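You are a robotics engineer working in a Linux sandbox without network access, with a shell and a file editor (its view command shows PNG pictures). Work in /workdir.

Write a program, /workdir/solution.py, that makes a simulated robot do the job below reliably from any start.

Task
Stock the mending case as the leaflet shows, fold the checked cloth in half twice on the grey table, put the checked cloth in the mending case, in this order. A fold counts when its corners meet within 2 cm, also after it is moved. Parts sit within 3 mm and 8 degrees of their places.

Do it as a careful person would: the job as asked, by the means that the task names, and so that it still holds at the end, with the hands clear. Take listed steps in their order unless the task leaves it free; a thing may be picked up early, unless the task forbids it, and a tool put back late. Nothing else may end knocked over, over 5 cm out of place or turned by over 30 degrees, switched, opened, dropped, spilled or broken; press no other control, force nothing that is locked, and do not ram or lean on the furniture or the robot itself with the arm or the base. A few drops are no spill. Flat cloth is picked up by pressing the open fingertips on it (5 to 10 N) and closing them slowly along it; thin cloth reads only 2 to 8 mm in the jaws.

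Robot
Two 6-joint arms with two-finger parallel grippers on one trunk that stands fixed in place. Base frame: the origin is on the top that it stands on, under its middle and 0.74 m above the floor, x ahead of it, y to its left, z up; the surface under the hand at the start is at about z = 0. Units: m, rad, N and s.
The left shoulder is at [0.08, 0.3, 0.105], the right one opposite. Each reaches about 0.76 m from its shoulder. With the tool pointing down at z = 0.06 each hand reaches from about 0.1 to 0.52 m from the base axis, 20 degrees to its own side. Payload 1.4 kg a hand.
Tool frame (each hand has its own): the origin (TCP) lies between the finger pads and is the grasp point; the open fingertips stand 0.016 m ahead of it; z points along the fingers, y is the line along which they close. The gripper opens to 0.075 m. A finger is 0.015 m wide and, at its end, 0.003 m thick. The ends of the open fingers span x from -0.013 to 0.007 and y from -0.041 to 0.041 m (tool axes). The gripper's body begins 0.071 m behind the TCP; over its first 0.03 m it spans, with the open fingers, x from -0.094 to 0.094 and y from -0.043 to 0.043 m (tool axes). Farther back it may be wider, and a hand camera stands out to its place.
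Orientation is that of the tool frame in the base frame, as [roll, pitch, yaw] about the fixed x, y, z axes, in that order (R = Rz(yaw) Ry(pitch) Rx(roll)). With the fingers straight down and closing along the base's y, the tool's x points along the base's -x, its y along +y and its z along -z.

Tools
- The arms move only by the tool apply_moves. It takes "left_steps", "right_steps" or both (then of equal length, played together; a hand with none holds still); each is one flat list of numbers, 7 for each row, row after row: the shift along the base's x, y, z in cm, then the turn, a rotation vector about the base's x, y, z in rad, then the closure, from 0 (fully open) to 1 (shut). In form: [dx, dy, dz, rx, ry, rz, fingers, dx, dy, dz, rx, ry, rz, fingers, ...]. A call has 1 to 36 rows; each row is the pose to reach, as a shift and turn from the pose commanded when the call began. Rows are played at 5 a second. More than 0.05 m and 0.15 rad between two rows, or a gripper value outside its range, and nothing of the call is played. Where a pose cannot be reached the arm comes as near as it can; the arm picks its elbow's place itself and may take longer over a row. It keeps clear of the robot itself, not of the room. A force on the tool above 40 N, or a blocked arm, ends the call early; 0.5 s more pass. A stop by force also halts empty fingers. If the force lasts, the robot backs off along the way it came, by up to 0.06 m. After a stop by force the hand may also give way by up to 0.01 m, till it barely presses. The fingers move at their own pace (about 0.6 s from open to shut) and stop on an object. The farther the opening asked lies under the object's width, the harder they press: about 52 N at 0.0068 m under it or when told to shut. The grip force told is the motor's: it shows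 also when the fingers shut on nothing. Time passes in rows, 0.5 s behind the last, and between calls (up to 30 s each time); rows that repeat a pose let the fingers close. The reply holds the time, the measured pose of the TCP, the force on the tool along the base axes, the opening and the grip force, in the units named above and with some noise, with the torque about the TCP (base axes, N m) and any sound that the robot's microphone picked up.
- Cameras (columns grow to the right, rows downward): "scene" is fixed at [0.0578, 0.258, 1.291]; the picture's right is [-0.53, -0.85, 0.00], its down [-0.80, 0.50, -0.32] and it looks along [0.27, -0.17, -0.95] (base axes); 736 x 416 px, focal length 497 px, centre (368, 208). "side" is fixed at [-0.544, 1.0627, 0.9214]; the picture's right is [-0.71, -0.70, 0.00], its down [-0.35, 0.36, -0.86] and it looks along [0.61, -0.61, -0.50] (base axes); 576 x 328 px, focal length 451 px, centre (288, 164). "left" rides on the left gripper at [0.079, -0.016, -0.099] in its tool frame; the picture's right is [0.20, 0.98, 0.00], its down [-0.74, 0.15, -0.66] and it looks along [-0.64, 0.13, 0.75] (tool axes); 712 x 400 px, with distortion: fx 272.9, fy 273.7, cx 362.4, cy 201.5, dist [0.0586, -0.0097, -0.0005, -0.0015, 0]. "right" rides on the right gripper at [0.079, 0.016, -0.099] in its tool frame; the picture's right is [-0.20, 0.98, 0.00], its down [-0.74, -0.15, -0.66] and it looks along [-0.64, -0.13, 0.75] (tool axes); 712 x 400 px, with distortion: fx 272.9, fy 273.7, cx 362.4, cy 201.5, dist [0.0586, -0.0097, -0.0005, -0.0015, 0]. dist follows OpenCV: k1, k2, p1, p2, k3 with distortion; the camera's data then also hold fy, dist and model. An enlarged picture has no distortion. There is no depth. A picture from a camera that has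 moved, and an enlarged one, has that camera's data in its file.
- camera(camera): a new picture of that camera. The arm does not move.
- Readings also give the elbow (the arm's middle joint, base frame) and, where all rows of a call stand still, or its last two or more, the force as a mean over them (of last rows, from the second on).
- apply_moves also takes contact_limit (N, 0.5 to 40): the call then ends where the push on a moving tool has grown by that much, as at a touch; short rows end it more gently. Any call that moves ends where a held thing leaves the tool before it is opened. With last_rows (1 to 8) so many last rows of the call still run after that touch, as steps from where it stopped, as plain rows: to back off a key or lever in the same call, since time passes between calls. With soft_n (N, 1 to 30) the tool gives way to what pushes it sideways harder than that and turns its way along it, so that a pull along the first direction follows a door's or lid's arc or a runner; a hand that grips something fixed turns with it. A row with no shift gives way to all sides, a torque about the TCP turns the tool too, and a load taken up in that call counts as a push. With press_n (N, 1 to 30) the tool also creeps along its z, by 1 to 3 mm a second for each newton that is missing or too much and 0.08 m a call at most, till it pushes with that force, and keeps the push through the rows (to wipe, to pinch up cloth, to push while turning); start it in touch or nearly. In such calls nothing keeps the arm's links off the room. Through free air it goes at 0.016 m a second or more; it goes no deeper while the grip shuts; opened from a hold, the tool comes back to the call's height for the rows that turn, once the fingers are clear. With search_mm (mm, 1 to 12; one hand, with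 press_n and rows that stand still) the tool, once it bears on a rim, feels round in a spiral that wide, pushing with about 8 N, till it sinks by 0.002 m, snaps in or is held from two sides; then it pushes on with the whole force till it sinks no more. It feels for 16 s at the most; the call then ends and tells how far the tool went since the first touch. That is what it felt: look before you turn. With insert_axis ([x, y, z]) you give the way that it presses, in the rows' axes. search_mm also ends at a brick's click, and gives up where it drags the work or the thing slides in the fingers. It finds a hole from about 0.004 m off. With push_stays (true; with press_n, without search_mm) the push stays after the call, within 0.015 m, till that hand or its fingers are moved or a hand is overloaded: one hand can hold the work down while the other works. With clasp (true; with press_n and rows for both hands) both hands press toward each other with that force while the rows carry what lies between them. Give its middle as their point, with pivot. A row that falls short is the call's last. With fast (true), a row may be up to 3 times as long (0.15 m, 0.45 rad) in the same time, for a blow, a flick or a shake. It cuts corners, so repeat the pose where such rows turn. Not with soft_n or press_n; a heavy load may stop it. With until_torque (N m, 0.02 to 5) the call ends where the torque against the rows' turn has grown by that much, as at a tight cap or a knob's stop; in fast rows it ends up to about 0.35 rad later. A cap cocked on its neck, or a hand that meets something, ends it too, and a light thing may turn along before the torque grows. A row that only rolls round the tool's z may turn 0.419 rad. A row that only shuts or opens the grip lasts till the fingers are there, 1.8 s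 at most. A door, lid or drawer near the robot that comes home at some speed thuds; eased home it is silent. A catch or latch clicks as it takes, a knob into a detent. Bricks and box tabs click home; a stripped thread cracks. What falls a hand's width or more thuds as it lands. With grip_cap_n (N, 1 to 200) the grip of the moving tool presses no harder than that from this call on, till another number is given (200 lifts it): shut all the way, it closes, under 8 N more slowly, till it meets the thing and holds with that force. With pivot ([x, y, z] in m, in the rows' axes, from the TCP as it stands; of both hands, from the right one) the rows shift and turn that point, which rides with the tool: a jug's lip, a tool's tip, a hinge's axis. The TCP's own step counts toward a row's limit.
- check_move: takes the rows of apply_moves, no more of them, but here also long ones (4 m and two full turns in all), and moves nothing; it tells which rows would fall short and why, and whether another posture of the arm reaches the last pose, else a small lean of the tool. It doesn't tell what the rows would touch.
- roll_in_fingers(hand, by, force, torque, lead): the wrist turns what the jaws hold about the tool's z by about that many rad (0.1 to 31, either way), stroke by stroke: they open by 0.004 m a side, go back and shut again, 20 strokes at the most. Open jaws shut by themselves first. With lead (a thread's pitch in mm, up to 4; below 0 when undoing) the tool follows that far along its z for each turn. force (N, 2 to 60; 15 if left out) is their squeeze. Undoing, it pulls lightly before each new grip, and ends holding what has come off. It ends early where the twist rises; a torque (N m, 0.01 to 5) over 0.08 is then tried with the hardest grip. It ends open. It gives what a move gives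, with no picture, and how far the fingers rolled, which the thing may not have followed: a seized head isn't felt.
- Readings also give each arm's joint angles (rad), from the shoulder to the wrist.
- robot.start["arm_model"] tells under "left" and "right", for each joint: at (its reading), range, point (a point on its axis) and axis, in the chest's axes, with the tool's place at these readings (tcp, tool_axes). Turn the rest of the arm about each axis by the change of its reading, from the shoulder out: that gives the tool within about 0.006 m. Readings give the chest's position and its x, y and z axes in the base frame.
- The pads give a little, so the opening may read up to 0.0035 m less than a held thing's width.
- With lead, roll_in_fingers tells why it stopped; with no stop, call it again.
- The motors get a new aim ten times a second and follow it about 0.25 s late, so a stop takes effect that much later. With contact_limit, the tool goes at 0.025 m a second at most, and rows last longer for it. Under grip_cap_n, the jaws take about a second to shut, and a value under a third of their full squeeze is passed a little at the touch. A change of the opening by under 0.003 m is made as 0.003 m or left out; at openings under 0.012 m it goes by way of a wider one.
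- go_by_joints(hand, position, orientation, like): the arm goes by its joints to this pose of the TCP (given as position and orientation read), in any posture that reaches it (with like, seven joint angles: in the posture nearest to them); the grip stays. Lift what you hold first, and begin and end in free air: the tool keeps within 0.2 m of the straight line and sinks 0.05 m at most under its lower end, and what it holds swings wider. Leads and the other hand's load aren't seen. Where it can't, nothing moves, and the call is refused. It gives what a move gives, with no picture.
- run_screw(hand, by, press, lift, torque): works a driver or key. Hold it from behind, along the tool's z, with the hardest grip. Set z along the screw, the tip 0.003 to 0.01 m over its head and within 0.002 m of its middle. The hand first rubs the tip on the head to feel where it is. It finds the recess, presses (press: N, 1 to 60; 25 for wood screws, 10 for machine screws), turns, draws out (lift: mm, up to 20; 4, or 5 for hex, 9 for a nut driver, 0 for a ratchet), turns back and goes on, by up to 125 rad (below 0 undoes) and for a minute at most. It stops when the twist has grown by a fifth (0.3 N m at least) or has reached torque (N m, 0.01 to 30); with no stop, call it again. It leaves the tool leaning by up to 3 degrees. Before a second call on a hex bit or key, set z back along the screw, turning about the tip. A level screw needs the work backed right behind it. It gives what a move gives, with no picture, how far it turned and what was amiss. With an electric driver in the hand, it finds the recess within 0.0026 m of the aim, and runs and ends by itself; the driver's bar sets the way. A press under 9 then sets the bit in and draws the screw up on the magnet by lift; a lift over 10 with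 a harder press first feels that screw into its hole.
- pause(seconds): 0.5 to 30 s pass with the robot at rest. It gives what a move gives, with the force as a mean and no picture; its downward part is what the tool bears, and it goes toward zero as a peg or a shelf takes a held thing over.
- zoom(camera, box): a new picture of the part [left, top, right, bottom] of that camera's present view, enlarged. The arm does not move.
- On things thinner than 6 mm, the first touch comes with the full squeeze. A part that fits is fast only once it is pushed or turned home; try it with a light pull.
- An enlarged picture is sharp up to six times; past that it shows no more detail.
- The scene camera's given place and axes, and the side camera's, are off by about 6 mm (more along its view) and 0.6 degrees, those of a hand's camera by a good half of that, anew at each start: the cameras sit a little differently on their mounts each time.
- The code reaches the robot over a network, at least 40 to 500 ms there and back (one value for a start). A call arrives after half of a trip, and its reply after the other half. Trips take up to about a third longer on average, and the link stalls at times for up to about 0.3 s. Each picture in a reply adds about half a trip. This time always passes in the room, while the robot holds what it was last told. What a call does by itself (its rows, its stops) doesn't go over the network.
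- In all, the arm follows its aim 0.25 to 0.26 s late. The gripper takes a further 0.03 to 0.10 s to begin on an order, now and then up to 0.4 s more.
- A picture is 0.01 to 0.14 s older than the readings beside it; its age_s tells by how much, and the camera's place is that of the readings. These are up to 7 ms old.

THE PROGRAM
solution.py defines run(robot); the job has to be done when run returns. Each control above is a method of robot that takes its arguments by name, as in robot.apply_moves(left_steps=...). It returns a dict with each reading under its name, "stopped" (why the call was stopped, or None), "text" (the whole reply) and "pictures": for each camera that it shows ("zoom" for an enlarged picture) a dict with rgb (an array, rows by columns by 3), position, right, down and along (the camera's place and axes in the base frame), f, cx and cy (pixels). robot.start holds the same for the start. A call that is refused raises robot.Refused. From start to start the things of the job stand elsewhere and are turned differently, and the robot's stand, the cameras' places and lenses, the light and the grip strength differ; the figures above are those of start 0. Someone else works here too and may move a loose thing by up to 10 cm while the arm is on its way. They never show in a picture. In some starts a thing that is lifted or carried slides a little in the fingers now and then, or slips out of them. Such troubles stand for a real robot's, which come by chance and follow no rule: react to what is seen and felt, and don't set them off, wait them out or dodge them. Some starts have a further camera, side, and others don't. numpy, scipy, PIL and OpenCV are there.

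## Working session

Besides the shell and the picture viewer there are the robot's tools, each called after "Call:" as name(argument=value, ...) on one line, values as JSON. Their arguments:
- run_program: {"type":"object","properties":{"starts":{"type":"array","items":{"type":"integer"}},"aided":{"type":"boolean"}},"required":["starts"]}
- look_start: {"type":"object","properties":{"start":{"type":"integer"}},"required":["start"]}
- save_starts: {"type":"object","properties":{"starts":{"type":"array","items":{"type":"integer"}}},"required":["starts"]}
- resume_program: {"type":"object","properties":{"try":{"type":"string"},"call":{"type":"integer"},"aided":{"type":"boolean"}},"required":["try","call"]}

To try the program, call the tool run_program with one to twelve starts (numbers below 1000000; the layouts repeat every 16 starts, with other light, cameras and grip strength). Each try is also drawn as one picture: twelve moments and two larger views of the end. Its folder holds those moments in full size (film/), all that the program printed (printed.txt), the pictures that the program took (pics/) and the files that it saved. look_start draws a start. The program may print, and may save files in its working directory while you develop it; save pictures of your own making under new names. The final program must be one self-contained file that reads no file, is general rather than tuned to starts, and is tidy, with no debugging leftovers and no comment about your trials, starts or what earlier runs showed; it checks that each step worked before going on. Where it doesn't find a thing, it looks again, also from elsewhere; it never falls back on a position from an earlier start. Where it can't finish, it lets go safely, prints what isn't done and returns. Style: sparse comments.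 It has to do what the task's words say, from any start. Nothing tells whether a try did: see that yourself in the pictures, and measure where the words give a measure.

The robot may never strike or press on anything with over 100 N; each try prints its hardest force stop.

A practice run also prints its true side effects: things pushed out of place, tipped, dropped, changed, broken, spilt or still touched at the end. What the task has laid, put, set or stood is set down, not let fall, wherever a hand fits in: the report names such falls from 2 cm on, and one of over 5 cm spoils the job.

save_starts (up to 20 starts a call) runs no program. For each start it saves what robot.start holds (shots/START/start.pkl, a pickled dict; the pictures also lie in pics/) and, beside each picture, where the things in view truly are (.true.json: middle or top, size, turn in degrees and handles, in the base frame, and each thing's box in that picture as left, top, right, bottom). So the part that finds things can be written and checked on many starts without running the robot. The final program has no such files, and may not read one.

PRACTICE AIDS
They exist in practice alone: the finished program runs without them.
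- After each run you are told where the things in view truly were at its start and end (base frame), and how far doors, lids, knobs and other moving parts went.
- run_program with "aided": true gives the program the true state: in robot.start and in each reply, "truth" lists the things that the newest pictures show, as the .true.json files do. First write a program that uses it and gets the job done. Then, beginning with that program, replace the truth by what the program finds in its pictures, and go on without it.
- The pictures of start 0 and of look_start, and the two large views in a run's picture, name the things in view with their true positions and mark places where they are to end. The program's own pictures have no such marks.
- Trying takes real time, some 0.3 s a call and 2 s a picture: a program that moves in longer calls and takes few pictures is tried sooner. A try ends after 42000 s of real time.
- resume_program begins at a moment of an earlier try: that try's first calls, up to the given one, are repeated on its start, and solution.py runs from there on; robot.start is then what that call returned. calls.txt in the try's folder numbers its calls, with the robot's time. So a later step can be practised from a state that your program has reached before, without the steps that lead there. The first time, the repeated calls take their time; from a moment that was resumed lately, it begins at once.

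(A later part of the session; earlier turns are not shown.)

```bash
cd /workdir && cat src/dev_hooks.py; cat bx.py; cat lf; cat x/stock.py; cat x/c13.py
```

```text
import pickle, time, sys, traceback
np.set_printoptions(precision=4, suppress=True, linewidth=250)
D = dict(n=0, clock=0, truth=[], log=None, views=None, nv=0, all={})
def dev(*a, level=1):
    if D['log'] is None: D['log'] = open('log.txt', 'w')
    def f(x):
        if isinstance(x, (np.ndarray, float, np.floating)): return np.round(np.asarray(x, float), 1 if np.nanmax(np.abs(x), initial=0) > 3.2 else 4)
        return x
    if level <= 2: print(f"{D['n']} {D['clock']:.0f}s", ' ' * (level - 1) * 3, *map(f, a), file=D['log'], flush=True)
def keep(view, camera):
    if D['views'] is None: D['views'] = open('views.pkl', 'wb')
    rig = camera.rig; arm = getattr(rig, camera.name) if camera.name != 'scene' else None
    who = [f.name for f in traceback.extract_stack()[-7:-2] if f.name not in ('look', 'take')]
    view.number = D['nv']; D['nv'] += 1
    pickle.dump(dict(n=D['n'], camera=camera.name, focal=view.focal, centre=view.centre, frame=view.frame, cast=view.cast, screens=view.screens, truth=D['truth'], who=who,
                     case=rig.room.case, table=rig.room.table, leaflet=rig.room.leaflet, tool=arm and arm.tool, mount=arm and arm.mount, gap=arm and arm.gap, read=arm and arm.read_joints(),
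                     held=arm and arm.held and (arm.held.name, arm.held.foot, arm.held.axis), parts=[(p.name, p.foot, p.axis, p.known) for p in rig.room.parts]), D['views']); D['views'].flush()
    dev('view', view.number, camera.name, who[-1], level=2)
def note_call(rig, control, arguments, reply):
    D['n'] += 1; D['clock'] = reply.get('clock', D['clock'])
    if control in ('zoom', 'camera'): D['truth'] = reply.get('truth', []); rig.room.case is not None and true_corners(rig)
    if control == 'apply_moves':
        extra = [l for l in reply['text'].split('\n') if not l.startswith(('left_', 'right_', 'clock', 'chest', 'truth')) and 'joints allow' not in l]
        opts = {k: v for k, v in arguments.items() if 'steps' not in k}
        for h in ('left', 'right'):
            if h + '_steps' in arguments:
                dev('move', h[0], len(arguments[h + '_steps']) // 7, opts or '', place(getattr(rig, h).tool) * 1000, 'F', reply[h + '_contact_force'], 'gap', reply[h + '_finger_gap'], reply[h + '_finger_force'], *extra, level=1 if extra and not opts else 2)
def save_state(obj, rig, tag):
    robot, rig.robot = rig.robot, None
    def plain(o, memo={}):
        return o
    class P(pickle.Pickler):
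        def persistent_id(self, o):
            return o.__name__ if isinstance(o, type) and globals().get(o.__name__) is o and o.__module__ == Rig.__module__ else None
    with open(f'state_{tag}.pkl', 'wb') as f: P(f).dump(obj)
    rig.robot = robot; dev('STATE', tag)
def load_state(data):
    import io
    class U(pickle.Unpickler):
        def persistent_load(self, name): return globals()[name]
    return U(io.BytesIO(data)).load()
def resume(robot):
    robot.start = {**robot.start, **robot.pause(seconds=.5)} if 'left_position' not in robot.start else robot.start
    st = min(map(load_state, globals().get('STATES') or [STATE]), key=lambda s: sum(norm(np.array(getattr(s, 'rig', s).reading[k]) - robot.start[k]) for k in ('left_position', 'right_position')) + .01 * abs(getattr(s, 'rig', s).reading['clock'] - robot.start['clock'])); rig = getattr(st, 'rig', st); rig.robot = robot; rig.call('pause', seconds=.5)
    for a in rig.arms:
        a.opening = a.gap if a.read('finger_force') < 3 else 0
        if norm(place(a.aim) - place(a.read_pose)) > .012: a.retake_aim()
    return st, rig
def dev_cloth(tag):
    for c in D['truth']:
        if c['name'] == 'checked cloth':
            C = np.array(c['own_corners']) * 1000; d = np.sort(norm(C[:, None] - C)[np.triu_indices(4, 1)]); d = d[d < 120]
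            show = lambda v: ','.join(str(int(round(x))) for x in v)
            if len(d) == 2:
                text = ' '.join(f'{i}{j}:{show(C[j, :2] - C[i, :2])} z{show(C[[i, j], 2])}' for i in range(4) for j in range(i + 1, 4) if norm(C[i] - C[j]) < 120)
            elif len(d) == 6: text = f'@{show(C[:, :2].mean(0))} ' + ' '.join(f'{i}:{show(C[i] - C[0])}' for i in (3, 2, 1))
            else: text = ' '.join(map(show, C))
            dev('cloth', tag, '|', text, '| max', int(d.max(initial=0)), c['top_z'], c['lies_open'])
def true_corners(rig):
    for c in D['truth']:
        if c['name'] == 'mending case' and 'top' in c: D['tcase'] = np.array([c['top'][0] - .18, c['top'][1], 0])
    for c in D['truth']:
        if c['name'] == 'checked cloth' and 'tcase' in D: return apply(rig.room.case, np.array(c['own_corners']) - D['tcase'])
def dev_corner(arm, corner):
    C = true_corners(arm.rig)
    if corner is None: dev('corner', arm.side, None)
    elif C is not None:
        e = (C - corner) * 1000; dev('corner', arm.side[0], traceback.extract_stack()[-3].name, *[f'{i}:{x[0]:.0f},{x[1]:.0f},{x[2]:.0f}' for i, x in enumerate(e) if norm(x) < 45])
def dev_held(arms):
    C = true_corners(arms[0].rig)
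    if C is not None: dev('held', *[f'{a.side[0]}{i}:{x[0]:.0f},{x[1]:.0f},{x[2]:.0f}' for a in arms for i, x in enumerate(apply(inverse(a.tool), C) * 1000) if norm(x) < 70], 'gaps', *[a.gap * 1000 for a in arms])
def dev_now(rig, tag):
    if T.get('now'): rig.call('camera', camera='scene'); C = true_corners(rig); dev('now', tag, *[f'{x[0]:.0f},{x[1]:.0f},{x[2]:.0f}' for x in C * 1000], '|', *[f'{x[0]:.0f},{x[1]:.0f},{x[2]:.0f}' for a in rig.arms for x in [tip(a.tool) * 1000]])
def dev_room(arm, tools):
    if not T.get('room'): return
    j = backward(arm.root, np.array(tools)); hand = np.vstack([finger_balls(arm.gap), HAND_BALLS * arm.mirror]); sets = (*LINK_BALLS, hand)
    pts = np.concatenate([apply(f, b[:, :3]) for f, b in zip(links(arm.root, j), sets)], 1)
    d = arm.room.distance(pts) - np.vstack(sets)[:, 3]; own = self_clearance(arm.side, j, hand).min(); m = np.minimum(j - LOWER, UPPER - j).min()
    if d.min() < .012 or own < .012 or m < .02: dev('TIGHT', arm.side[0], [f.name for f in traceback.extract_stack()[-6:-2]], round(d.min() * 1000), pts.reshape(-1, 3)[d.argmin()].round(2), 'own', round(own * 1000), 'range', round(m, 2))
def virtual_parts(rig):
    rig.room.parts = [Part(n, apply(rig.room.case, [*SEATS[n][:2], SEATS[n][3]])) for n in ORDER]
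def dev_look(arms):
    if T.get('look'): [arm.look() for arm in arms]
"""bx.py main.py... : build with start ids and saved calibrations"""
import sys,glob,pickle,subprocess,base64,zlib
ids={}
for f in glob.glob('shots/*/start.pkl'):
    p=pickle.load(open(f,'rb'))['pictures']['scene']; ids[round(p['f']+1000*p['position'][0]+777*p['position'][2],2)]=int(f.split('/')[1])
rigs={int(f.split('/')[1][:-4]):base64.b64encode(zlib.compress(open(f,'rb').read())) for f in glob.glob('rigs/*.pkl')}
open('x/_ids.py','w').write(f'''import base64,zlib
IDS={ids!r}
RIGS={rigs!r}
def start_id(robot):
    p=robot.start['pictures']['scene']; return IDS.get(round(p['f']+1000*p['position'][0]+777*p['position'][2],2))
def ready(robot):
    n=start_id(robot)
    if n in RIGS:
        rig=load_state(zlib.decompress(base64.b64decode(RIGS[n]))); rig.robot=robot; rig.reading=robot.start
        for a in rig.arms: a.take_reading(); a.aim=a.read_pose; a.opening=OPEN; a.retake_aim()
    else:
        rig=Rig(robot); learn_room(rig); save_state(rig,rig,'rig')
    return n,rig
''')
subprocess.run(['python3','build.py','x/_ids.py']+sys.argv[1:])
#!/usr/bin/env python3
"""lf N: one compact block per run: corner offsets per stage"""
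import sys,os,re,numpy as np
rs=sorted(os.listdir('/workdir/runs')); rs=rs[-int(sys.argv[1]):] if len(sys.argv[1])<3 else [r for r in rs if re.match(sys.argv[1],r)]
s=lambda v:','.join(str(int(x)) for x in v)
for r in rs:
    out=[]
    for l in open(f'/workdir/runs/{r}/log.txt'):
        w=l.split()[2:]
        if not w: continue
        if w[0]=='now' and w[1] not in ('hanging','trailing','aimed'):
            C=np.array([x.split(',') for x in w[2:6]],float); d=np.linalg.norm(C[:,None]-C,axis=-1)
            if d[0,3]>120: continue
            if d[0,1]>120: out.append(f"{w[1][:2]} L{s((C[3]-C[0])[:2])}z{int(C[3,2])} R{s((C[2]-C[1])[:2])}z{int(C[2,2])}|")
            else: out.append(f"{w[1][:2]} "+' '.join(f"{s((C[i]-C[1])[:2])}z{int(C[i,2])}" for i in (2,3,0))+'|')
        elif w[0]=='cloth' and w[1]=='sheet':
            m=re.search(r'\[([^\]]*)\] ([\d.]+) \| (.*) \| max (\d+) (\S+)',l)
            if int(m[4]): out.append(f"[{'x'.join(x[:-1] for x in m[1].split())} {m[2]} {m[3] if '@' not in m[3] else ''} MAX {m[4]} top {int(float(m[5])*1000)}]\n  ")
        elif w[0] in ('GAP','CRASH','VAR','REFUSED','NOTE','TROUBLE'): out.append(' '.join(w)[:230]+'|')
    print(r,' '.join(out).strip())
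def run(robot):
    try:
        rig=Rig(robot); learn_room(rig); st=Stocker(rig)
        st.stock_all()
        rig.right.stand_aside(apply(rig.room.case,rectangle(-.02,.06,.1,0))); rig.look(apply(rig.room.case,rectangle(-.03,.08,.12,.02)))
        save_state(st,rig,'stocked')
    except Exception: dev('CRASH',traceback.format_exc()[-700:])

def run(robot):
  try:
    f,rig=resume(robot); T.update(now=1,room=1,look=1)
    fold=SecondFold(rig,f.sheet); fold.within_reach(.75); f.sheet=fold.make(f.beside); f.survey(); save_state(f,rig,'fold2')
  except Exception as e: dev('CRASH',repr(e),[(x.name,x.lineno) for x in traceback.extract_tb(e.__traceback__)])
```

```bash
cd /workdir && sed -n 46,170p src/5_robot.py
```

```text
class Arm:
    """One arm. Poses are true ones; only aim, the commanded pose, is in the motors' terms."""

    def __init__(self, rig, side):
        self.rig, self.room, self.side, self.root = rig, rig.room, side, ROOTS[side]
        self.camera = Camera(rig, side)
        self.take_reading()
        self.aim = self.read_pose
        self.mount = self.given_mount = inverse(self.aim) @ self.camera.frame
        self.offsets = np.zeros(6)
        self.opening = OPEN
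        self.held = None
        self.mirror = np.array([1, 1 if side == 'right' else -1, 1, 1])

    def read(self, key):
        return np.array(self.rig.reading[f'{self.side}_{key}'], float)

    def take_reading(self):
        self.read_pose = pose(self.read('position'), Rotation.from_euler('xyz', self.read('orientation')).as_matrix())

    def read_joints(self):
        return backward(ROOTS[self.side], self.read_pose)

    def true_joints(self, read_pose):
        joints = backward(ROOTS[self.side], read_pose) + self.offsets
        return joints + sag(joints)

    @property
    def joints(self):
        return self.true_joints(self.read_pose)

    @property
    def tool(self):
        return forward(self.root, self.joints)

    @property
    def goal(self):
        return forward(self.root, self.true_joints(self.aim))

    @property
    def gap(self):
        return float(self.read('finger_gap'))

    @property
    def other(self):
        return self.rig.left if self is self.rig.right else self.rig.right

    def outward(self, point):
        return unit(flat(point - place(self.root)))

    def reaches(self, tools, margin=.015):
        return in_range(backward(self.root, tools) - self.offsets, margin)

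    def aim_for(self, tools):
        joints = backward(self.root, np.array(tools))
        return forward(ROOTS[self.side], joints - sag(joints - sag(joints)) - self.offsets)

    def look(self, points=None):
        fingers = [[[x, side * (self.gap / 2 + y), z] for x, z in FINGER for y in (0, finger_thickness(z))]
                   for side in (1, -1)]
        body = grid([-.098, 0], [-.06, .06], [-.064, -.09])
        screens = [apply(inverse(self.mount), corners) for corners in (*fingers, body)]
        view, given = self.camera.take(self.tool @ self.mount, screens, points)
        self.read_pose = given @ inverse(self.given_mount)
        view.frame = self.tool @ self.mount
        keep(view, self.camera)  #D
        return view

    def bulk(self, joints):
        """Centres and radii of a few large balls that hold the whole arm."""
        sets = (*LINK_BALLS, BULK)
        centres = [apply(frame, balls[:, :3]) for frame, balls in zip(links(self.root, joints), sets)]
        return np.concatenate(centres, -2), np.vstack(sets)[:, 3]

    def apart(self, joints, other_joints):
        (mine, radii), (theirs, _) = self.bulk(joints), self.other.bulk(other_joints)
        return (norm(mine[..., None, :] - theirs[..., None, :, :]) - radii - radii[:, None]).min((-1, -2))

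    def clearance(self, tools, gap=None, held=None, without=None, alone=False):
        """The least room round the arm at each tool pose; -1 where it is out of reach."""
        joints = backward(self.root, np.array(tools))
        reached = in_range(joints - self.offsets)
        room = np.full(len(joints), -1.)
        if not reached.any():
            return room
        frames = links(self.root, joints[reached])
        hand = np.vstack([finger_balls(max(self.gap, self.opening) if gap is None else gap),
                          HAND_BALLS * self.mirror])
        if held is not None:
            hand = np.vstack([hand, held.balls()])
        sets = (*LINK_BALLS, hand)
        points = np.concatenate([apply(frame, balls[:, :3]) for frame, balls in zip(frames, sets)], 1)
        around = np.minimum(self.room.distance(points, without), points[..., 2] + .004) - np.vstack(sets)[:, 3]
        near = [around.min(1), self_clearance(self.side, joints[reached], hand)]
        if not alone:
            near.append(self.apart(joints[reached], self.other.joints))
        room[reached] = np.min(near, 0)
        return room

    def sweep(self, stops):
        """Closely spaced tool poses on a way through the stops along which the joints turn evenly."""
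        way = [stops[:1]]
        for start, end in zip(stops, stops[1:]):
            first, last = backward(self.root, np.array([start, end]))
            count = int((abs(last - first) * [.4, .4, .4, .3, .2, .13]).sum() / .012) + 2
            tools = forward(self.root, np.linspace(first, last, count))
            tools[:, 2, 3] = np.maximum(tools[:, 2, 3], np.linspace(start[2, 3], end[2, 3], count))
            way.append(tools[1:])
        return np.concatenate(way)

    def raised(self, tool, height):
        """A reachable pose above the tool, leaning out or drawn in where it has to be."""
        outward = self.outward(place(tool))
        choices = np.array([nudged(tool, np.r_[height * Z - pull * outward, lean * np.cross(outward, Z)])
                            for pull in (0, .02, .05, .1) for lean in (0, .15, .3, .5, .8)])
        return next(iter(choices[self.reaches(choices, .03)]), tool)

    def ways(self, start, end):
        yield [start, end]
        for height in (.05, .07, .09, .11, .13, .16, .2):
            yield [start, *(self.raised(tool, max(height - tool[2, 3], 0)) for tool in (start, end)), end]
        ends = backward(self.root, np.array([start, end]))
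        for spread in np.linspace(.1, .7, 120):
```

```bash
cd /workdir && ./lf 102; cat wz.py; ls runs | tail -8
```

```text
102_start2 VAR {'look': 1}| GAP 2.5 2.8| do L-25,-10z10 R-28,-3z8| wi L-13,-10z4 R-13,-2z4| op L-13,-10z4 R-13,-2z4| fl L-9,-10z3 R-5,-3z4| cr L-7,-11z3 R-4,-3z3| cr L-6,-11z3 R-4,-3z3| cr L-6,-11z3 R-4,-3z3| cr L-7,-11z3 R-5,-2z2| [175x338 0.91 03:-7,-11 z1,3 12:-5,-2 z1,2 MAX 13 top 14]
   [346x172 0.92 03:-12,6 z1,3 12:-3,6 z1,2 MAX 13 top 15]
   NOTE width 162.9| pr L-12,4z3 R-3,6z2| sh L5,8z3 R1,6z3| GAP 2.2 3.1| do 0,4z3 28,16z17 34,11z14| wi -1,4z5 22,24z32 25,13z22| op -1,4z3 22,27z32 26,15z22| op -1,4z3 -14,15z12 9,11z13| op -1,4z3 -14,16z12 9,11z13| [182x170 0.91  MAX 24 top 38]
102_start29 VAR {'look': 1}| GAP 2.9 2.7| do L-26,-9z11 R-27,-2z11| wi L-11,-10z5 R-7,-1z4| op L-11,-10z5 R-7,-1z4| fl L-7,-8z3 R4,-1z1| cr L-4,-9z4 R4,-1z1| cr L-4,-9z4 R4,-1z1| cr L-4,-9z4 R4,-1z1| cr L-4,-9z4 R5,-1z1| [340x173 0.92 03:-4,-9 z1,4 12:5,-1 z1,1 MAX 10 top 16]
   [346x177 0.91 03:-10,5 z1,4 12:-1,-4 z1,1 MAX 11 top 16]
   NOTE width 157.8| pr L-10,2z3 R-1,-4z1| sh L1,-1z29 R-2,-3z1| GAP 2.9 2.9| do -2,-6z3 18,13z39 22,13z28| wi -2,-5z2 0,2z14 21,-4z27| op -2,-6z2 -11,1z10 6,-8z17| op -2,-6z2 -15,-1z7 3,-10z8| op -2,-6z2 -15,-1z5 1,-10z7| [170x176 0.91  MAX 18 top 26]
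102_start77 VAR {'look': 1}| GAP 2.6 2.6| do L-23,-10z10 R-28,-3z12| wi L-10,-11z6 R-7,-3z4| op L-10,-11z6 R-7,-3z4| fl L-5,-11z3 R3,-2z1| cr L-2,-11z3 R3,-2z2| cr L-2,-11z3 R3,-2z2| cr L-2,-11z3 R3,-2z2| cr L-2,-11z3 R3,-2z2| [173x341 0.92 03:-2,-11 z1,3 12:3,-2 z1,2 MAX 11 top 16]
   [342x173 0.91 03:-11,1 z1,3 12:-2,-3 z1,2 MAX 11 top 16]
   NOTE width 159.8| pr L-10,-1z3 R-2,-3z2| sh L-2,3z5 R-3,-2z2| GAP 4.8 7.0| do -3,-3z1 15,11z16 20,11z14| wi -6,-4z2 6,11z22 7,10z20| op -5,-3z2 3,14z23 7,11z20| op -5,-4z2 -7,8z17 0,7z14| op -5,-4z2 -8,7z16 -2,5z14| [178x175 0.90  MAX 18 top 27]
102_start9 VAR {'look': 1}| GAP 2.6 2.7| do L-23,-10z12 R-30,-4z10| wi L-9,-12z6 R-11,-3z4| op L-9,-12z6 R-11,-3z4| fl L-8,-12z3 R-1,-3z2| cr L-3,-11z4 R-2,-2z3| CRASH Stopped('the left arm fell short') [('run', 2172), ('fold', 2036), ('make', 1861), ('crease', 1804), ('go', 1718), ('carry', 1194), ('play', 1182)]|
"""wz.py RUNGLOB cols width expr [half]: crops round the true corners 0 and 3"""
from devlib import *
import os
ims=[]; half=int(sys.argv[5]) if sys.argv[5:] else 110
for d in sorted(glob.glob(f'/workdir/runs/{sys.argv[1]}'),key=lambda d:int(d.split('start')[1])):
    cnt={}; tcase=truecase(int(d.split('start')[1]))
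    for m in runviews(d.split('/')[-1]):
        who=[w for w in m['who'] if not w.startswith('<')][-1]; cam=m['camera']; k=cnt[who]=cnt.get(who,-1)+1; n=m['n']
        if eval(sys.argv[4]):
            im=cv2.imread(m['file']); h,w=im.shape[:2]
            for c in m['truth']:
                if 'own_corners' in c:
                    uv=load(m).project(apply(m['case']@inverse(tcase),c['own_corners'])); mid=uv[eval(os.environ.get("C","[0,3]"))].mean(0); s=int(sys.argv[3])/2/half
                    im=cv2.warpAffine(im,np.c_[np.eye(2)*s,(half-mid)*s],(int(sys.argv[3]),)*2,flags=cv2.INTER_CUBIC)
                    for p,col in zip(uv,((0,0,255),(0,255,0),(0,255,255),(255,0,255))): dots(im,(p-mid+half)*s,col,2)
                    cv2.putText(im,f"{d.split('start')[1]} {n} {who[:6]} {cam[0]}",(3,16),0,.5,(0,255,255),1); ims.append(im)
mont(ims,'v/a.png',int(sys.argv[2]),int(sys.argv[3])); print(len(ims))
101_start45
101_start61
101_start77
101_start9
102_start2
102_start29
102_start77
102_start9
```

```bash
cd /workdir && cat > t.py <<'E'
import re,glob,numpy as np
for r in sorted(glob.glob('runs/102*')):
    out=[]
    for l in open(r+'/log.txt'):
        w=l.split()[2:]
        if w and w[0]=='now':
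            C=np.array([x.split(',') for x in w[2:6]],float); H=np.array([x.split(',') for x in w[7:9]],float); d=lambda i,j:int(round(np.linalg.norm(C[i]-C[j])))
            out.append(f"{w[1][:3]} {d(0,1)}/{d(3,2)} h{np.linalg.norm(H[0]-H[1]):.0f}")
    print(r,' | '.join(out[:12]))
E
python3 t.py; grep -h "held\|corner" runs/102_start2/log.txt | cut -c1-150; python3 - <<'E'
import json,glob,numpy as np
for s in (0,1,2,3,9,13,29):
    f=glob.glob(f'/workdir/shots/{s}/pics/*scene*.true.json')[0]
    d=json.load(open(f)); d=d if isinstance(d,list) else d.get('things',d)
    for c in d:
        if 'own_corners' in c:
            C=np.array(c['own_corners'])*1000; print(s,[round(float(np.linalg.norm(C[i]-C[j]))) for i,j in ((0,1),(3,2),(0,3),(1,2),(0,2),(1,3))],{k:v for k,v in c.items() if k not in('own_corners',)} if s==0 else '')
E
```

```text
runs/102_start2 pre 333/335 h297 | shu 334/328 h298 | han 334/320 h295 | tra 333/323 h293 | aim 333/328 h298 | aim 333/328 h298 | dow 333/326 h296 | wid 334/326 h295 | ope 334/326 h295 | fla 334/327 h299 | cre 334/326 h195 | cre 334/326 h198
runs/102_start29 pre 333/334 h300 | shu 334/327 h300 | han 333/321 h296 | tra 333/325 h299 | aim 334/327 h301 | aim 333/326 h300 | dow 334/327 h298 | wid 334/325 h297 | ope 334/325 h297 | fla 333/326 h300 | cre 334/326 h197 | cre 334/326 h198
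runs/102_start77 pre 334/334 h300 | shu 334/327 h302 | han 334/324 h298 | tra 333/327 h300 | aim 333/328 h301 | aim 333/326 h300 | dow 334/327 h300 | wid 334/326 h299 | ope 334/326 h298 | fla 334/325 h303 | cre 334/325 h201 | cre 334/325 h201
runs/102_start9 pre 331/334 h302 | shu 332/327 h303 | han 333/318 h297 | tra 332/321 h297 | aim 333/328 h303 | aim 333/325 h300 | dow 333/327 h301 | wid 333/324 h297 | ope 333/324 h299 | fla 334/325 h300 | cre 334/325 h198
33 58s     view 2 scene see_corners
34 58s     view 3 left see_corners
34 58s  corner l pinch 3:-0,-2,1
35 58s     view 4 right see_corners
35 58s  corner r pinch 2:-4,0,1
56 90s     view 12 scene see_corners
57 90s     view 13 left see_corners
57 90s  corner l aim_at_other_end 0:2,-3,1
58 90s     view 14 right see_corners
58 90s  corner r aim_at_other_end 1:-6,-1,1
58 90s  held l3:12,0,11 r2:18,2,16 gaps 2.5 2.8
61 93s     view 15 scene see_corners
62 93s     view 16 left see_corners
62 93s  corner l aim_at_other_end 0:1,-4,1
63 93s     view 17 right see_corners
63 93s  corner r aim_at_other_end 1:-6,-2,1
63 93s  held l0:26,37,48 l3:11,0,11 r1:18,-41,49 r2:18,2,16 gaps 2.5 2.8
130 199s     view 28 scene see_corners
131 199s     view 29 left see_corners
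131 199s  corner l see_corners
132 199s     view 30 right see_corners
132 199s  corner r see_corners 0:-2,-3,1 3:-14,2,3
147 225s     view 35 scene see_corners
148 225s     view 36 right see_corners
148 225s  corner r see_corners 1:-3,-3,1 2:-3,2,3
148 225s  held r0:27,-2,11 r3:19,1,9 gaps 2.2 2.8
0 [334, 334, 333, 332, 476, 467] {'name': 'checked cloth', 'centre': [0.386, 0.232, 0.001], 'corners': [[0.227, 0.417, 0.002], [0.205, 0.084, 0.001], [0.536, 0.055, 0.001], [0.559, 0.388, 0.001]], 'top_z': 0.002, 'lies_open': 1.0, 'box': [227, 182, 393, 351]}
1 [333, 334, 332, 333, 475, 466] 
2 [334, 333, 333, 332, 476, 466] 
3 [334, 334, 332, 332, 475, 467] 
9 [333, 334, 333, 332, 475, 467] 
13 [333, 334, 332, 332, 476, 466] 
29 [333, 334, 332, 332, 476, 466] 
```

```bash
cd /workdir
cat > e.py <<'E'
from ed import *
f='7_cloth.py'
s=open('src/'+f).read()
a=s.index("    def crease(self"); b=s.index("    def leave(self")
s=s[:a]+s[b:]
s=s.replace("        if T['crease']: self.crease([(inset, .145 - inset) for inset in (.09, .125, .055, .02)])\n","")
s=s.replace("self.spacing() + T['stretch']","self.spacing() + self.STRETCH")
s=s.replace("LAYERS, INSETS, SPLAYS = 1, (.021, .021), (.15, .15)\n    SHORT, SKEW, ALONG = .02, .015, .006","LAYERS, INSETS, SPLAYS, STRETCH = 1, (.021, .021), (.15, .15), .011\n    SHORT, SKEW, ALONG = .018, .018, .009")
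s=s.replace("LAYERS, INSETS, SPLAYS = 2, (.028, .028), (.6, .55)","LAYERS, INSETS, SPLAYS, STRETCH = 2, (.028, .028), (.6, .55), .005")
s=s.replace("crease=6, ","").replace("stretch=.002, ","").replace("side=.004","side=-.002")
open('src/'+f,'w').write(s)
E
python3 e.py; python3 bx.py x/var.py x/c18.py; python3 wv.py "102_start*" 4 420 "who=='dev_look' and cam=='right' and k>=12"
```

```text
2162 lines
6
```

View /workdir/v/a.png

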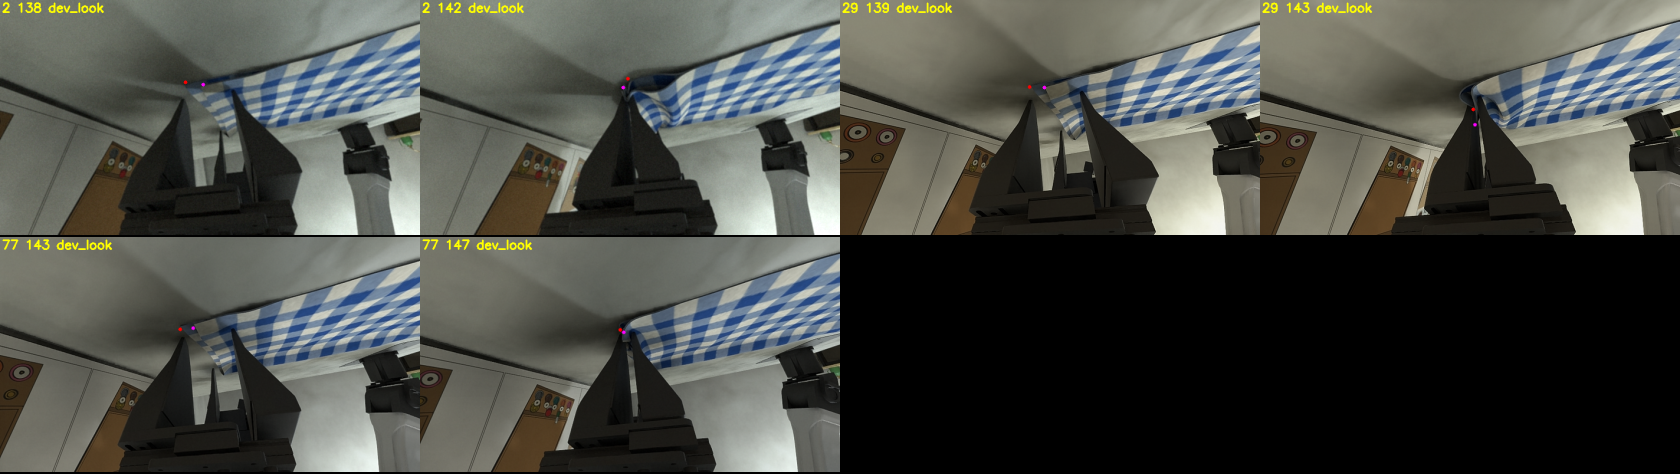

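Call:
run_program(starts=[2,9,29,45,61,77], aided=true)

```text
start 2: the program ran to its end; ended at 246 s after 165 calls; force stops 0; side effects: none; picture: runs/103_start2/film.png
truly, at the start (base frame, m): cotton spool middle [0.306, -0.59, 0.017], turned 42.0 degrees; cotton spool middle [0.118, -0.582, 0.017], turned -128.0 degrees; cotton spool middle [0.396, -0.587, 0.017], turned -150.0 degrees; cotton spool middle [-0.015, -0.398, 0.017], turned 23.0 degrees; cotton spool middle [0.114, -0.524, 0.017], turned 66.0 degrees; pin pot middle [0.403, -0.642, 0.013], turned 72.0 degrees; thimble middle [0.24, -0.616, 0.011], turned 137.0 degrees; needle tube middle [0.537, -0.478, 0.031], turned -17.0 degrees; tape measure middle [0.127, -0.659, 0.008], turned 171.0 degrees; checked cloth middle [0.277, -0.04, 0.001], its own corners [[0.059, 0.07, 0.002], [0.166, -0.246, 0.001], [0.483, -0.146, 0.001], [0.377, 0.17, 0.001]], 100% lying open; grey table top [0.298, -0.17, 0.0], turned -90.0 degrees; mending case top [0.391, -0.392, 0.005], turned -90.0 degrees; mending case middle [0.348, -0.392, 0.017], turned -90.0 degrees; mending kit leaflet middle [0.613, -0.023, 0.143], turned -88.0 degrees
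truly, at the end (base frame, m): cotton spool middle [0.306, -0.59, 0.017], turned 42.0 degrees; cotton spool middle [0.118, -0.582, 0.017], turned -128.0 degrees; cotton spool middle [0.396, -0.587, 0.017], turned -150.0 degrees; cotton spool middle [-0.015, -0.398, 0.017], turned 23.0 degrees; cotton spool middle [0.114, -0.524, 0.017], turned 66.0 degrees; pin pot middle [0.403, -0.642, 0.013], turned 72.0 degrees; thimble middle [0.24, -0.616, 0.011], turned 137.0 degrees; needle tube middle [0.537, -0.478, 0.031], turned -17.0 degrees; tape measure middle [0.127, -0.659, 0.008], turned 171.0 degrees; checked cloth middle [0.321, -0.001, 0.005], its own corners [[0.248, -0.09, 0.009], [0.256, -0.082, 0.001], [0.25, -0.085, 0.002], [0.251, -0.09, 0.007]], 27% lying open; grey table top [0.298, -0.17, 0.0], turned -90.0 degrees; mending case top [0.391, -0.392, 0.005], turned -90.0 degrees; mending case middle [0.348, -0.392, 0.017], turned -90.0 degrees; mending kit leaflet middle [0.613, -0.023, 0.143], turned -88.0 degrees

start 9: the program ran to its end; ended at 289 s after 164 calls; force stops 0; side effects: none; picture: runs/103_start9/film.png
truly, at the start (base frame, m): cotton spool middle [0.367, -0.557, 0.017], turned -92.0 degrees; cotton spool middle [0.422, -0.606, 0.017], turned 103.0 degrees; cotton spool middle [0.454, -0.67, 0.017], turned 170.0 degrees; cotton spool middle [0.14, -0.508, 0.017], turned 2.0 degrees; cotton spool middle [0.188, -0.489, 0.017], turned 12.0 degrees; pin pot middle [0.661, -0.443, 0.013], turned 84.0 degrees; thimble middle [0.395, -0.515, 0.011], turned 91.0 degrees; needle tube middle [0.45, -0.559, 0.031], turned -173.0 degrees; tape measure middle [0.298, -0.525, 0.008], turned -175.0 degrees; checked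 cloth middle [0.336, 0.042, 0.001], its own corners [[0.105, 0.118, 0.002], [0.256, -0.179, 0.001], [0.555, -0.034, 0.001], [0.404, 0.264, 0.001]], 100% lying open; grey table top [0.348, -0.12, 0.0], turned -90.0 degrees; mending case top [0.441, -0.342, 0.005], turned -90.0 degrees; mending kit leaflet middle [0.66, 0.069, 0.143], turned -92.0 degrees; mending case middle [0.398, -0.342, 0.017], turned -90.0 degrees
truly, at the end (base frame, m): cotton spool middle [0.367, -0.557, 0.017], turned -92.0 degrees; cotton spool middle [0.422, -0.606, 0.017], turned 103.0 degrees; cotton spool middle [0.454, -0.67, 0.017], turned 170.0 degrees; cotton spool middle [0.14, -0.508, 0.017], turned 2.0 degrees; cotton spool middle [0.188, -0.489, 0.017], turned 12.0 degrees; pin pot middle [0.661, -0.443, 0.013], turned 84.0 degrees; thimble middle [0.395, -0.515, 0.011], turned 91.0 degrees; needle tube middle [0.45, -0.559, 0.031], turned -173.0 degrees; tape measure middle [0.298, -0.525, 0.008], turned -175.0 degrees; checked cloth middle [0.334, 0.031, 0.004], its own corners [[0.261, -0.047, 0.008], [0.261, -0.046, 0.001], [0.254, -0.051, 0.002], [0.26, -0.057, 0.008]], 28% lying open; grey table top [0.348, -0.12, 0.0], turned -90.0 degrees; mending case top [0.441, -0.342, 0.005], turned -90.0 degrees; mending case middle [0.398, -0.342, 0.017], turned -90.0 degrees; mending kit leaflet middle [0.66, 0.069, 0.143], turned -92.0 degrees

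start 29: the program ran to its end; ended at 258 s after 166 calls; force stops 0; side effects: none; picture: runs/103_start29/film.png
truly, at the start (base frame, m): cotton spool middle [0.056, -0.473, 0.017], turned -27.0 degrees; cotton spool middle [0.288, -0.62, 0.017], turned 107.0 degrees; cotton spool middle [0.468, -0.498, 0.017], turned 150.0 degrees; cotton spool middle [0.14, -0.47, 0.017], turned 128.0 degrees; cotton spool middle [0.198, -0.545, 0.017], turned -156.0 degrees; pin pot middle [0.396, -0.567, 0.013], turned 113.0 degrees; thimble middle [0.585, -0.343, 0.011], turned 150.0 degrees; needle tube middle [0.487, -0.581, 0.031], turned -117.0 degrees; tape measure middle [0.256, -0.475, 0.008], turned 70.0 degrees; checked cloth middle [0.334, 0.066, 0.001], its own corners [[0.168, 0.244, 0.002], [0.159, -0.089, 0.001], [0.491, -0.105, 0.001], [0.5, 0.229, 0.001]], 100% lying open; grey table top [0.298, -0.07, 0.0], turned -90.0 degrees; mending case top [0.391, -0.292, 0.005], turned -90.0 degrees; mending kit leaflet middle [0.613, 0.055, 0.143], turned -87.0 degrees
truly, at the end (base frame, m): cotton spool middle [0.056, -0.473, 0.017], turned -27.0 degrees; cotton spool middle [0.288, -0.62, 0.017], turned 107.0 degrees; cotton spool middle [0.468, -0.498, 0.017], turned 150.0 degrees; cotton spool middle [0.14, -0.47, 0.017], turned 128.0 degrees; cotton spool middle [0.198, -0.545, 0.017], turned -156.0 degrees; pin pot middle [0.396, -0.567, 0.013], turned 113.0 degrees; thimble middle [0.585, -0.343, 0.011], turned 150.0 degrees; needle tube middle [0.487, -0.581, 0.031], turned -117.0 degrees; tape measure middle [0.256, -0.475, 0.008], turned 70.0 degrees; checked cloth middle [0.317, 0.064, 0.004], its own corners [[0.253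, -0.027, 0.008], [0.254, -0.02, 0.001], [0.245, -0.022, 0.002], [0.248, -0.029, 0.007]], 28% lying open; grey table top [0.298, -0.07, 0.0], turned -90.0 degrees; mending case top [0.391, -0.292, 0.005], turned -90.0 degrees; mending case middle [0.348, -0.292, 0.017], turned -90.0 degrees; mending kit leaflet middle [0.613, 0.055, 0.143], turned -87.0 degrees

start 45: the program ran to its end; ended at 263 s after 170 calls; force stops 0; side effects: none; picture: runs/103_start45/film.png
truly, at the start (base frame, m): cotton spool middle [0.056, -0.473, 0.017], turned -27.0 degrees; cotton spool middle [0.288, -0.62, 0.017], turned 107.0 degrees; cotton spool middle [0.468, -0.498, 0.017], turned 150.0 degrees; cotton spool middle [0.14, -0.47, 0.017], turned 128.0 degrees; cotton spool middle [0.198, -0.545, 0.017], turned -156.0 degrees; pin pot middle [0.396, -0.567, 0.013], turned 113.0 degrees; thimble middle [0.585, -0.343, 0.011], turned 150.0 degrees; needle tube middle [0.487, -0.581, 0.031], turned -117.0 degrees; tape measure middle [0.256, -0.475, 0.008], turned 70.0 degrees; checked cloth middle [0.334, 0.066, 0.001], its own corners [[0.168, 0.244, 0.002], [0.159, -0.089, 0.001], [0.491, -0.105, 0.001], [0.5, 0.229, 0.001]], 100% lying open; grey table top [0.298, -0.07, 0.0], turned -90.0 degrees; mending case top [0.391, -0.292, 0.005], turned -90.0 degrees; mending kit leaflet middle [0.613, 0.055, 0.143], turned -87.0 degrees
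truly, at the end (base frame, m): cotton spool middle [0.056, -0.473, 0.017], turned -27.0 degrees; cotton spool middle [0.288, -0.62, 0.017], turned 107.0 degrees; cotton spool middle [0.468, -0.498, 0.017], turned 150.0 degrees; pin pot middle [0.396, -0.567, 0.013], turned 113.0 degrees; thimble middle [0.585, -0.343, 0.011], turned 150.0 degrees; needle tube middle [0.487, -0.581, 0.031], turned -117.0 degrees; tape measure middle [0.256, -0.475, 0.008], turned 70.0 degrees; checked cloth middle [0.327, 0.078, 0.005], its own corners [[0.257, -0.009, 0.011], [0.269, -0.006, 0.001], [0.259, -0.005, 0.001], [0.258, -0.015, 0.007]], 27% lying open; grey table top [0.298, -0.07, 0.0], turned -90.0 degrees; mending case top [0.391, -0.292, 0.005], turned -90.0 degrees; mending case middle [0.348, -0.292, 0.017], turned -90.0 degrees; mending kit leaflet middle [0.613, 0.055, 0.143], turned -87.0 degrees

start 61: the program ran to its end; ended at 264 s after 169 calls; force stops 0; side effects: none; picture: runs/103_start61/film.png
truly, at the start (base frame, m): cotton spool middle [0.056, -0.473, 0.017], turned -27.0 degrees; cotton spool middle [0.288, -0.62, 0.017], turned 107.0 degrees; cotton spool middle [0.468, -0.498, 0.017], turned 150.0 degrees; cotton spool middle [0.14, -0.47, 0.017], turned 128.0 degrees; cotton spool middle [0.198, -0.545, 0.017], turned -156.0 degrees; pin pot middle [0.396, -0.567, 0.013], turned 113.0 degrees; thimble middle [0.585, -0.343, 0.011], turned 150.0 degrees; needle tube middle [0.487, -0.581, 0.031], turned -117.0 degrees; tape measure middle [0.256, -0.475, 0.008], turned 70.0 degrees; checked cloth middle [0.334, 0.066, 0.001], its own corners [[0.168, 0.244, 0.002], [0.159, -0.089, 0.001], [0.491, -0.105, 0.001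], [0.5, 0.229, 0.001]], 100% lying open; grey table top [0.298, -0.07, 0.0], turned -90.0 degrees; mending case top [0.391, -0.292, 0.005], turned -90.0 degrees; mending kit leaflet middle [0.613, 0.055, 0.143], turned -87.0 degrees
truly, at the end (base frame, m): cotton spool middle [0.056, -0.473, 0.017], turned -27.0 degrees; cotton spool middle [0.288, -0.62, 0.017], turned 107.0 degrees; cotton spool middle [0.468, -0.498, 0.017], turned 150.0 degrees; cotton spool middle [0.14, -0.47, 0.017], turned 128.0 degrees; cotton spool middle [0.198, -0.545, 0.017], turned -156.0 degrees; pin pot middle [0.396, -0.567, 0.013], turned 113.0 degrees; thimble middle [0.585, -0.343, 0.011], turned 150.0 degrees; needle tube middle [0.487, -0.581, 0.031], turned -117.0 degrees; tape measure middle [0.256, -0.475, 0.008], turned 70.0 degrees; checked cloth middle [0.338, 0.063, 0.005], its own corners [[0.264, -0.011, 0.006], [0.268, -0.019, 0.001], [0.26, -0.014, 0.001], [0.263, -0.023, 0.004]], 28% lying open; grey table top [0.298, -0.07, 0.0], turned -90.0 degrees; mending case top [0.391, -0.292, 0.005], turned -90.0 degrees; mending case middle [0.348, -0.292, 0.017], turned -90.0 degrees; mending kit leaflet middle [0.613, 0.055, 0.143], turned -87.0 degrees

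start 77: the program ran to its end; ended at 246 s after 170 calls; force stops 0; side effects: none; picture: runs/103_start77/film.png
truly, at the start (base frame, m): cotton spool middle [0.056, -0.473, 0.017], turned -27.0 degrees; cotton spool middle [0.288, -0.62, 0.017], turned 107.0 degrees; cotton spool middle [0.468, -0.498, 0.017], turned 150.0 degrees; cotton spool middle [0.14, -0.47, 0.017], turned 128.0 degrees; cotton spool middle [0.198, -0.545, 0.017], turned -156.0 degrees; pin pot middle [0.396, -0.567, 0.013], turned 113.0 degrees; thimble middle [0.585, -0.343, 0.011], turned 150.0 degrees; needle tube middle [0.487, -0.581, 0.031], turned -117.0 degrees; tape measure middle [0.256, -0.475, 0.008], turned 70.0 degrees; checked cloth middle [0.334, 0.066, 0.001], its own corners [[0.168, 0.244, 0.002], [0.159, -0.089, 0.001], [0.491, -0.105, 0.001], [0.5, 0.229, 0.001]], 100% lying open; grey table top [0.298, -0.07, 0.0], turned -90.0 degrees; mending case top [0.391, -0.292, 0.005], turned -90.0 degrees; mending kit leaflet middle [0.613, 0.055, 0.143], turned -87.0 degrees
truly, at the end (base frame, m): cotton spool middle [0.056, -0.473, 0.017], turned -27.0 degrees; cotton spool middle [0.288, -0.62, 0.017], turned 107.0 degrees; cotton spool middle [0.468, -0.498, 0.017], turned 150.0 degrees; cotton spool middle [0.198, -0.545, 0.017], turned -156.0 degrees; pin pot middle [0.396, -0.567, 0.013], turned 113.0 degrees; thimble middle [0.585, -0.343, 0.011], turned 150.0 degrees; needle tube middle [0.487, -0.581, 0.031], turned -117.0 degrees; tape measure middle [0.256, -0.475, 0.008], turned 70.0 degrees; checked cloth middle [0.329, 0.069, 0.005], its own corners [[0.253, -0.018, 0.005], [0.272, -0.017, 0.001], [0.269, -0.019, 0.002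], [0.255, -0.021, 0.004]], 27% lying open; grey table top [0.298, -0.07, 0.0], turned -90.0 degrees; mending case top [0.391, -0.292, 0.005], turned -90.0 degrees; mending case middle [0.348, -0.292, 0.017], turned -90.0 degrees; mending kit leaflet middle [0.613, 0.055, 0.143], turned -87.0 degrees
```

```bash
cd /workdir && ./lf 103; sed -i 's/runs\/102/runs\/103/' t.py; python3 t.py
```

```text
103_start2 VAR {'look': 1}| GAP 2.8 2.8| do L-23,-10z11 R-27,-5z8| wi L-9,-12z6 R-11,-5z5| op L-9,-12z6 R-11,-5z5| fl L-6,-12z2 R-1,-5z2| [344x173 0.91 03:-2,-12 z1,3 12:0,-4 z1,3 MAX 12 top 15]
   [349x174 0.91 03:-13,1 z1,3 12:-5,1 z1,3 MAX 13 top 15]
   NOTE width 149.8| pr L-12,-2z3 R-5,1z3| sh L-3,-3z22 R-5,1z3| GAP 2.5 3.1| do -5,-1z3 16,7z35 24,7z23| wi -6,-2z2 1,-3z24 26,0z26| op -6,-2z2 -5,-5z9 7,-3z15| op -6,-3z3 -5,-6z8 -6,-6z10| op -6,-3z2 -5,-8z7 -8,-9z9| [165x174 0.94  MAX 13 top 26]
103_start29 VAR {'look': 1}| GAP 2.6 2.7| do L-23,-10z12 R-30,-5z9| wi L-8,-12z7 R-11,-5z4| op L-8,-12z7 R-11,-5z4| fl L-1,-11z3 R1,-5z2| [343x174 0.92 03:0,-12 z1,3 12:0,-5 z1,3 MAX 12 top 15]
   [346x178 0.90 03:-12,-1 z1,3 12:-5,0 z1,2 MAX 12 top 15]
   NOTE width 149.7| pr L-13,-1z3 R-5,0z2| sh L1,-13z22 R-5,1z2| GAP 2.1 2.1| do -7,-2z3 6,0z33 11,8z23| wi -9,-1z1 -6,-9z10 3,-4z12| op -9,-2z2 -6,-8z12 3,-3z13| op -9,-2z2 -6,-9z9 2,-7z10| op -9,-2z2 -6,-9z7 -1,-7z8| [173x180 0.92  MAX 12 top 21]
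103_start45 VAR {'look': 1}| GAP 2.1 2.9| do L-24,-10z11 R-30,-7z9| wi L-10,-11z7 R-11,-6z4| op L-10,-11z7 R-11,-6z4| fl L0,-12z3 R-2,-6z1| [347x173 0.91 03:0,-11 z1,3 12:-2,-6 z1,3 MAX 11 top 15]
   [342x174 0.91 03:-12,-1 z1,3 12:-6,1 z1,3 MAX 12 top 15]
   NOTE width 152.9| pr L-11,-2z2 R-6,1z3| sh L-10,-4z24 R-9,3z3| GAP 2.9 3.4| do -9,1z4 4,4z36 21,9z28| wi -10,0z1 -11,-8z12 9,-2z23| op -9,0z1 -10,-8z11 -1,0z24| op -10,0z1 -10,-9z8 -9,-3z15| op -10,1z1 -11,-9z7 -12,-3z11| [174x175 0.92  MAX 15 top 25]
103_start61 VAR {'look': 1}| GAP 2.7 2.7| do L-25,-11z10 R-32,-6z10| wi L-12,-14z6 R-13,-6z4| op L-12,-14z6 R-13,-6z4| fl L-13,-13z2 R-6,-7z2| [344x173 0.92 03:-9,-13 z1,4 12:-8,-6 z1,2 MAX 16 top 15]
   [344x172 0.93 03:-13,6 z1,3 12:-7,7 z1,2 MAX 14 top 15]
   NOTE width 158.3| pr L-13,1z3 R-7,7z2| sh L-2,-5z21 R-6,7z2| GAP 3.0 3.3| do -7,5z1 12,8z30 14,13z28| wi -9,4z1 -1,0z21 7,7z24| op -9,5z1 -5,-3z12 5,6z21| op -9,3z1 -5,-4z6 -4,10z6| op -8,4z1 -5,-4z4 -4,8z6| [171x177 0.93  MAX 12 top 24]
103_start77 VAR {'look': 1}| GAP 2.6 2.2| do L-23,-10z9 R-30,-6z12| wi L-8,-12z6 R-10,-5z5| op L-8,-12z6 R-10,-5z5| fl L-3,-12z3 R0,-4z3| [346x171 0.92 03:-1,-12 z1,3 12:-1,-4 z1,4 MAX 12 top 15]
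   [343x173 0.91 03:-13,0 z1,3 12:-4,0 z1,4 MAX 13 top 15]
   NOTE width 151.7| pr L-12,-3z2 R-4,0z4| sh L-2,-4z20 R-3,1z5| GAP 7.4 3.2| do -4,-1z3 8,7z38 12,10z32| wi -3,-2z2 -16,-3z5 8,1z12| op -3,-2z2 -16,-2z5 -2,0z17| op -3,-2z2 -17,-4z4 -20,1z5| op -3,-2z2 -17,-4z4 -19,-1z5| [172x173 0.92  MAX 19 top 25]
103_start9 VAR {'look': 1}| GAP 2.0 2.7| do L-22,-9z11 R-27,-4z11| wi L-5,-9z4 R-6,-4z4| op L-5,-9z4 R-6,-4z4| fl L2,-9z3 R3,-2z2| [342x175 0.92 03:2,-10 z1,2 12:3,-2 z1,2 MAX 10 top 16]
   [347x178 0.90 03:-9,-2 z1,3 12:-3,-3 z1,2 MAX 9 top 15]
   NOTE width 151.5| pr L-9,-2z2 R-3,-3z2| sh L-1,-3z15 R-3,-4z2| GAP 2.4 3.1| do -5,-6z2 16,-7z25 17,-4z25| wi -7,-5z1 10,-5z27 13,-3z25| op -7,-5z1 -1,-9z17 10,-5z19| op -7,-6z2 -5,-11z11 6,-5z11| op -7,-5z2 -1,-11z8 0,-1z8| [175x180 0.93  MAX 13 top 29]
runs/103_start2 pre 334/334 h298 | shu 334/328 h299 | han 333/327 h303 | tra 333/327 h300 | aim 334/329 h302 | aim 334/330 h302 | dow 334/329 h302 | wid 333/326 h302 | ope 333/326 h304 | fla 333/326 h307 | pre 333/326 h119 | shu 310/312 h113
runs/103_start29 pre 334/334 h299 | shu 333/327 h301 | han 333/328 h304 | tra 333/329 h304 | aim 333/329 h304 | aim 333/329 h303 | dow 334/329 h303 | wid 334/327 h305 | ope 334/327 h305 | fla 333/327 h307 | pre 332/324 h117 | shu 306/312 h114
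runs/103_start45 pre 335/334 h298 | shu 333/328 h300 | han 333/328 h302 | tra 332/330 h302 | aim 333/330 h304 | aim 333/328 h302 | dow 333/330 h303 | wid 333/328 h303 | ope 333/328 h305 | fla 334/328 h309 | pre 331/325 h116 | shu 310/309 h111
runs/103_start61 pre 334/334 h299 | shu 333/328 h301 | han 333/328 h304 | tra 334/330 h304 | aim 334/329 h303 | aim 334/329 h302 | dow 334/329 h302 | wid 334/326 h304 | ope 334/326 h305 | fla 334/328 h310 | pre 331/325 h117 | shu 301/305 h110
runs/103_start77 pre 333/334 h300 | shu 334/327 h302 | han 333/328 h302 | tra 332/329 h303 | aim 333/330 h304 | aim 333/328 h304 | dow 333/329 h304 | wid 333/326 h305 | ope 333/326 h306 | fla 334/326 h310 | pre 331/323 h116 | shu 300/301 h109
runs/103_start9 pre 332/335 h300 | shu 334/328 h302 | han 334/327 h304 | tra 333/328 h303 | aim 334/330 h304 | aim 334/330 h303 | dow 334/329 h303 | wid 333/328 h301 | ope 333/328 h306 | fla 334/327 h307 | pre 334/328 h116 | shu 302/304 h112
```

```bash
cd /workdir && cp src/7_cloth.py old/7_cloth_v5.py; python3 wz.py "103_start*" 6 300 "who=='dev_look' and cam=='right' and k>=12" 130
```

```text
12
```

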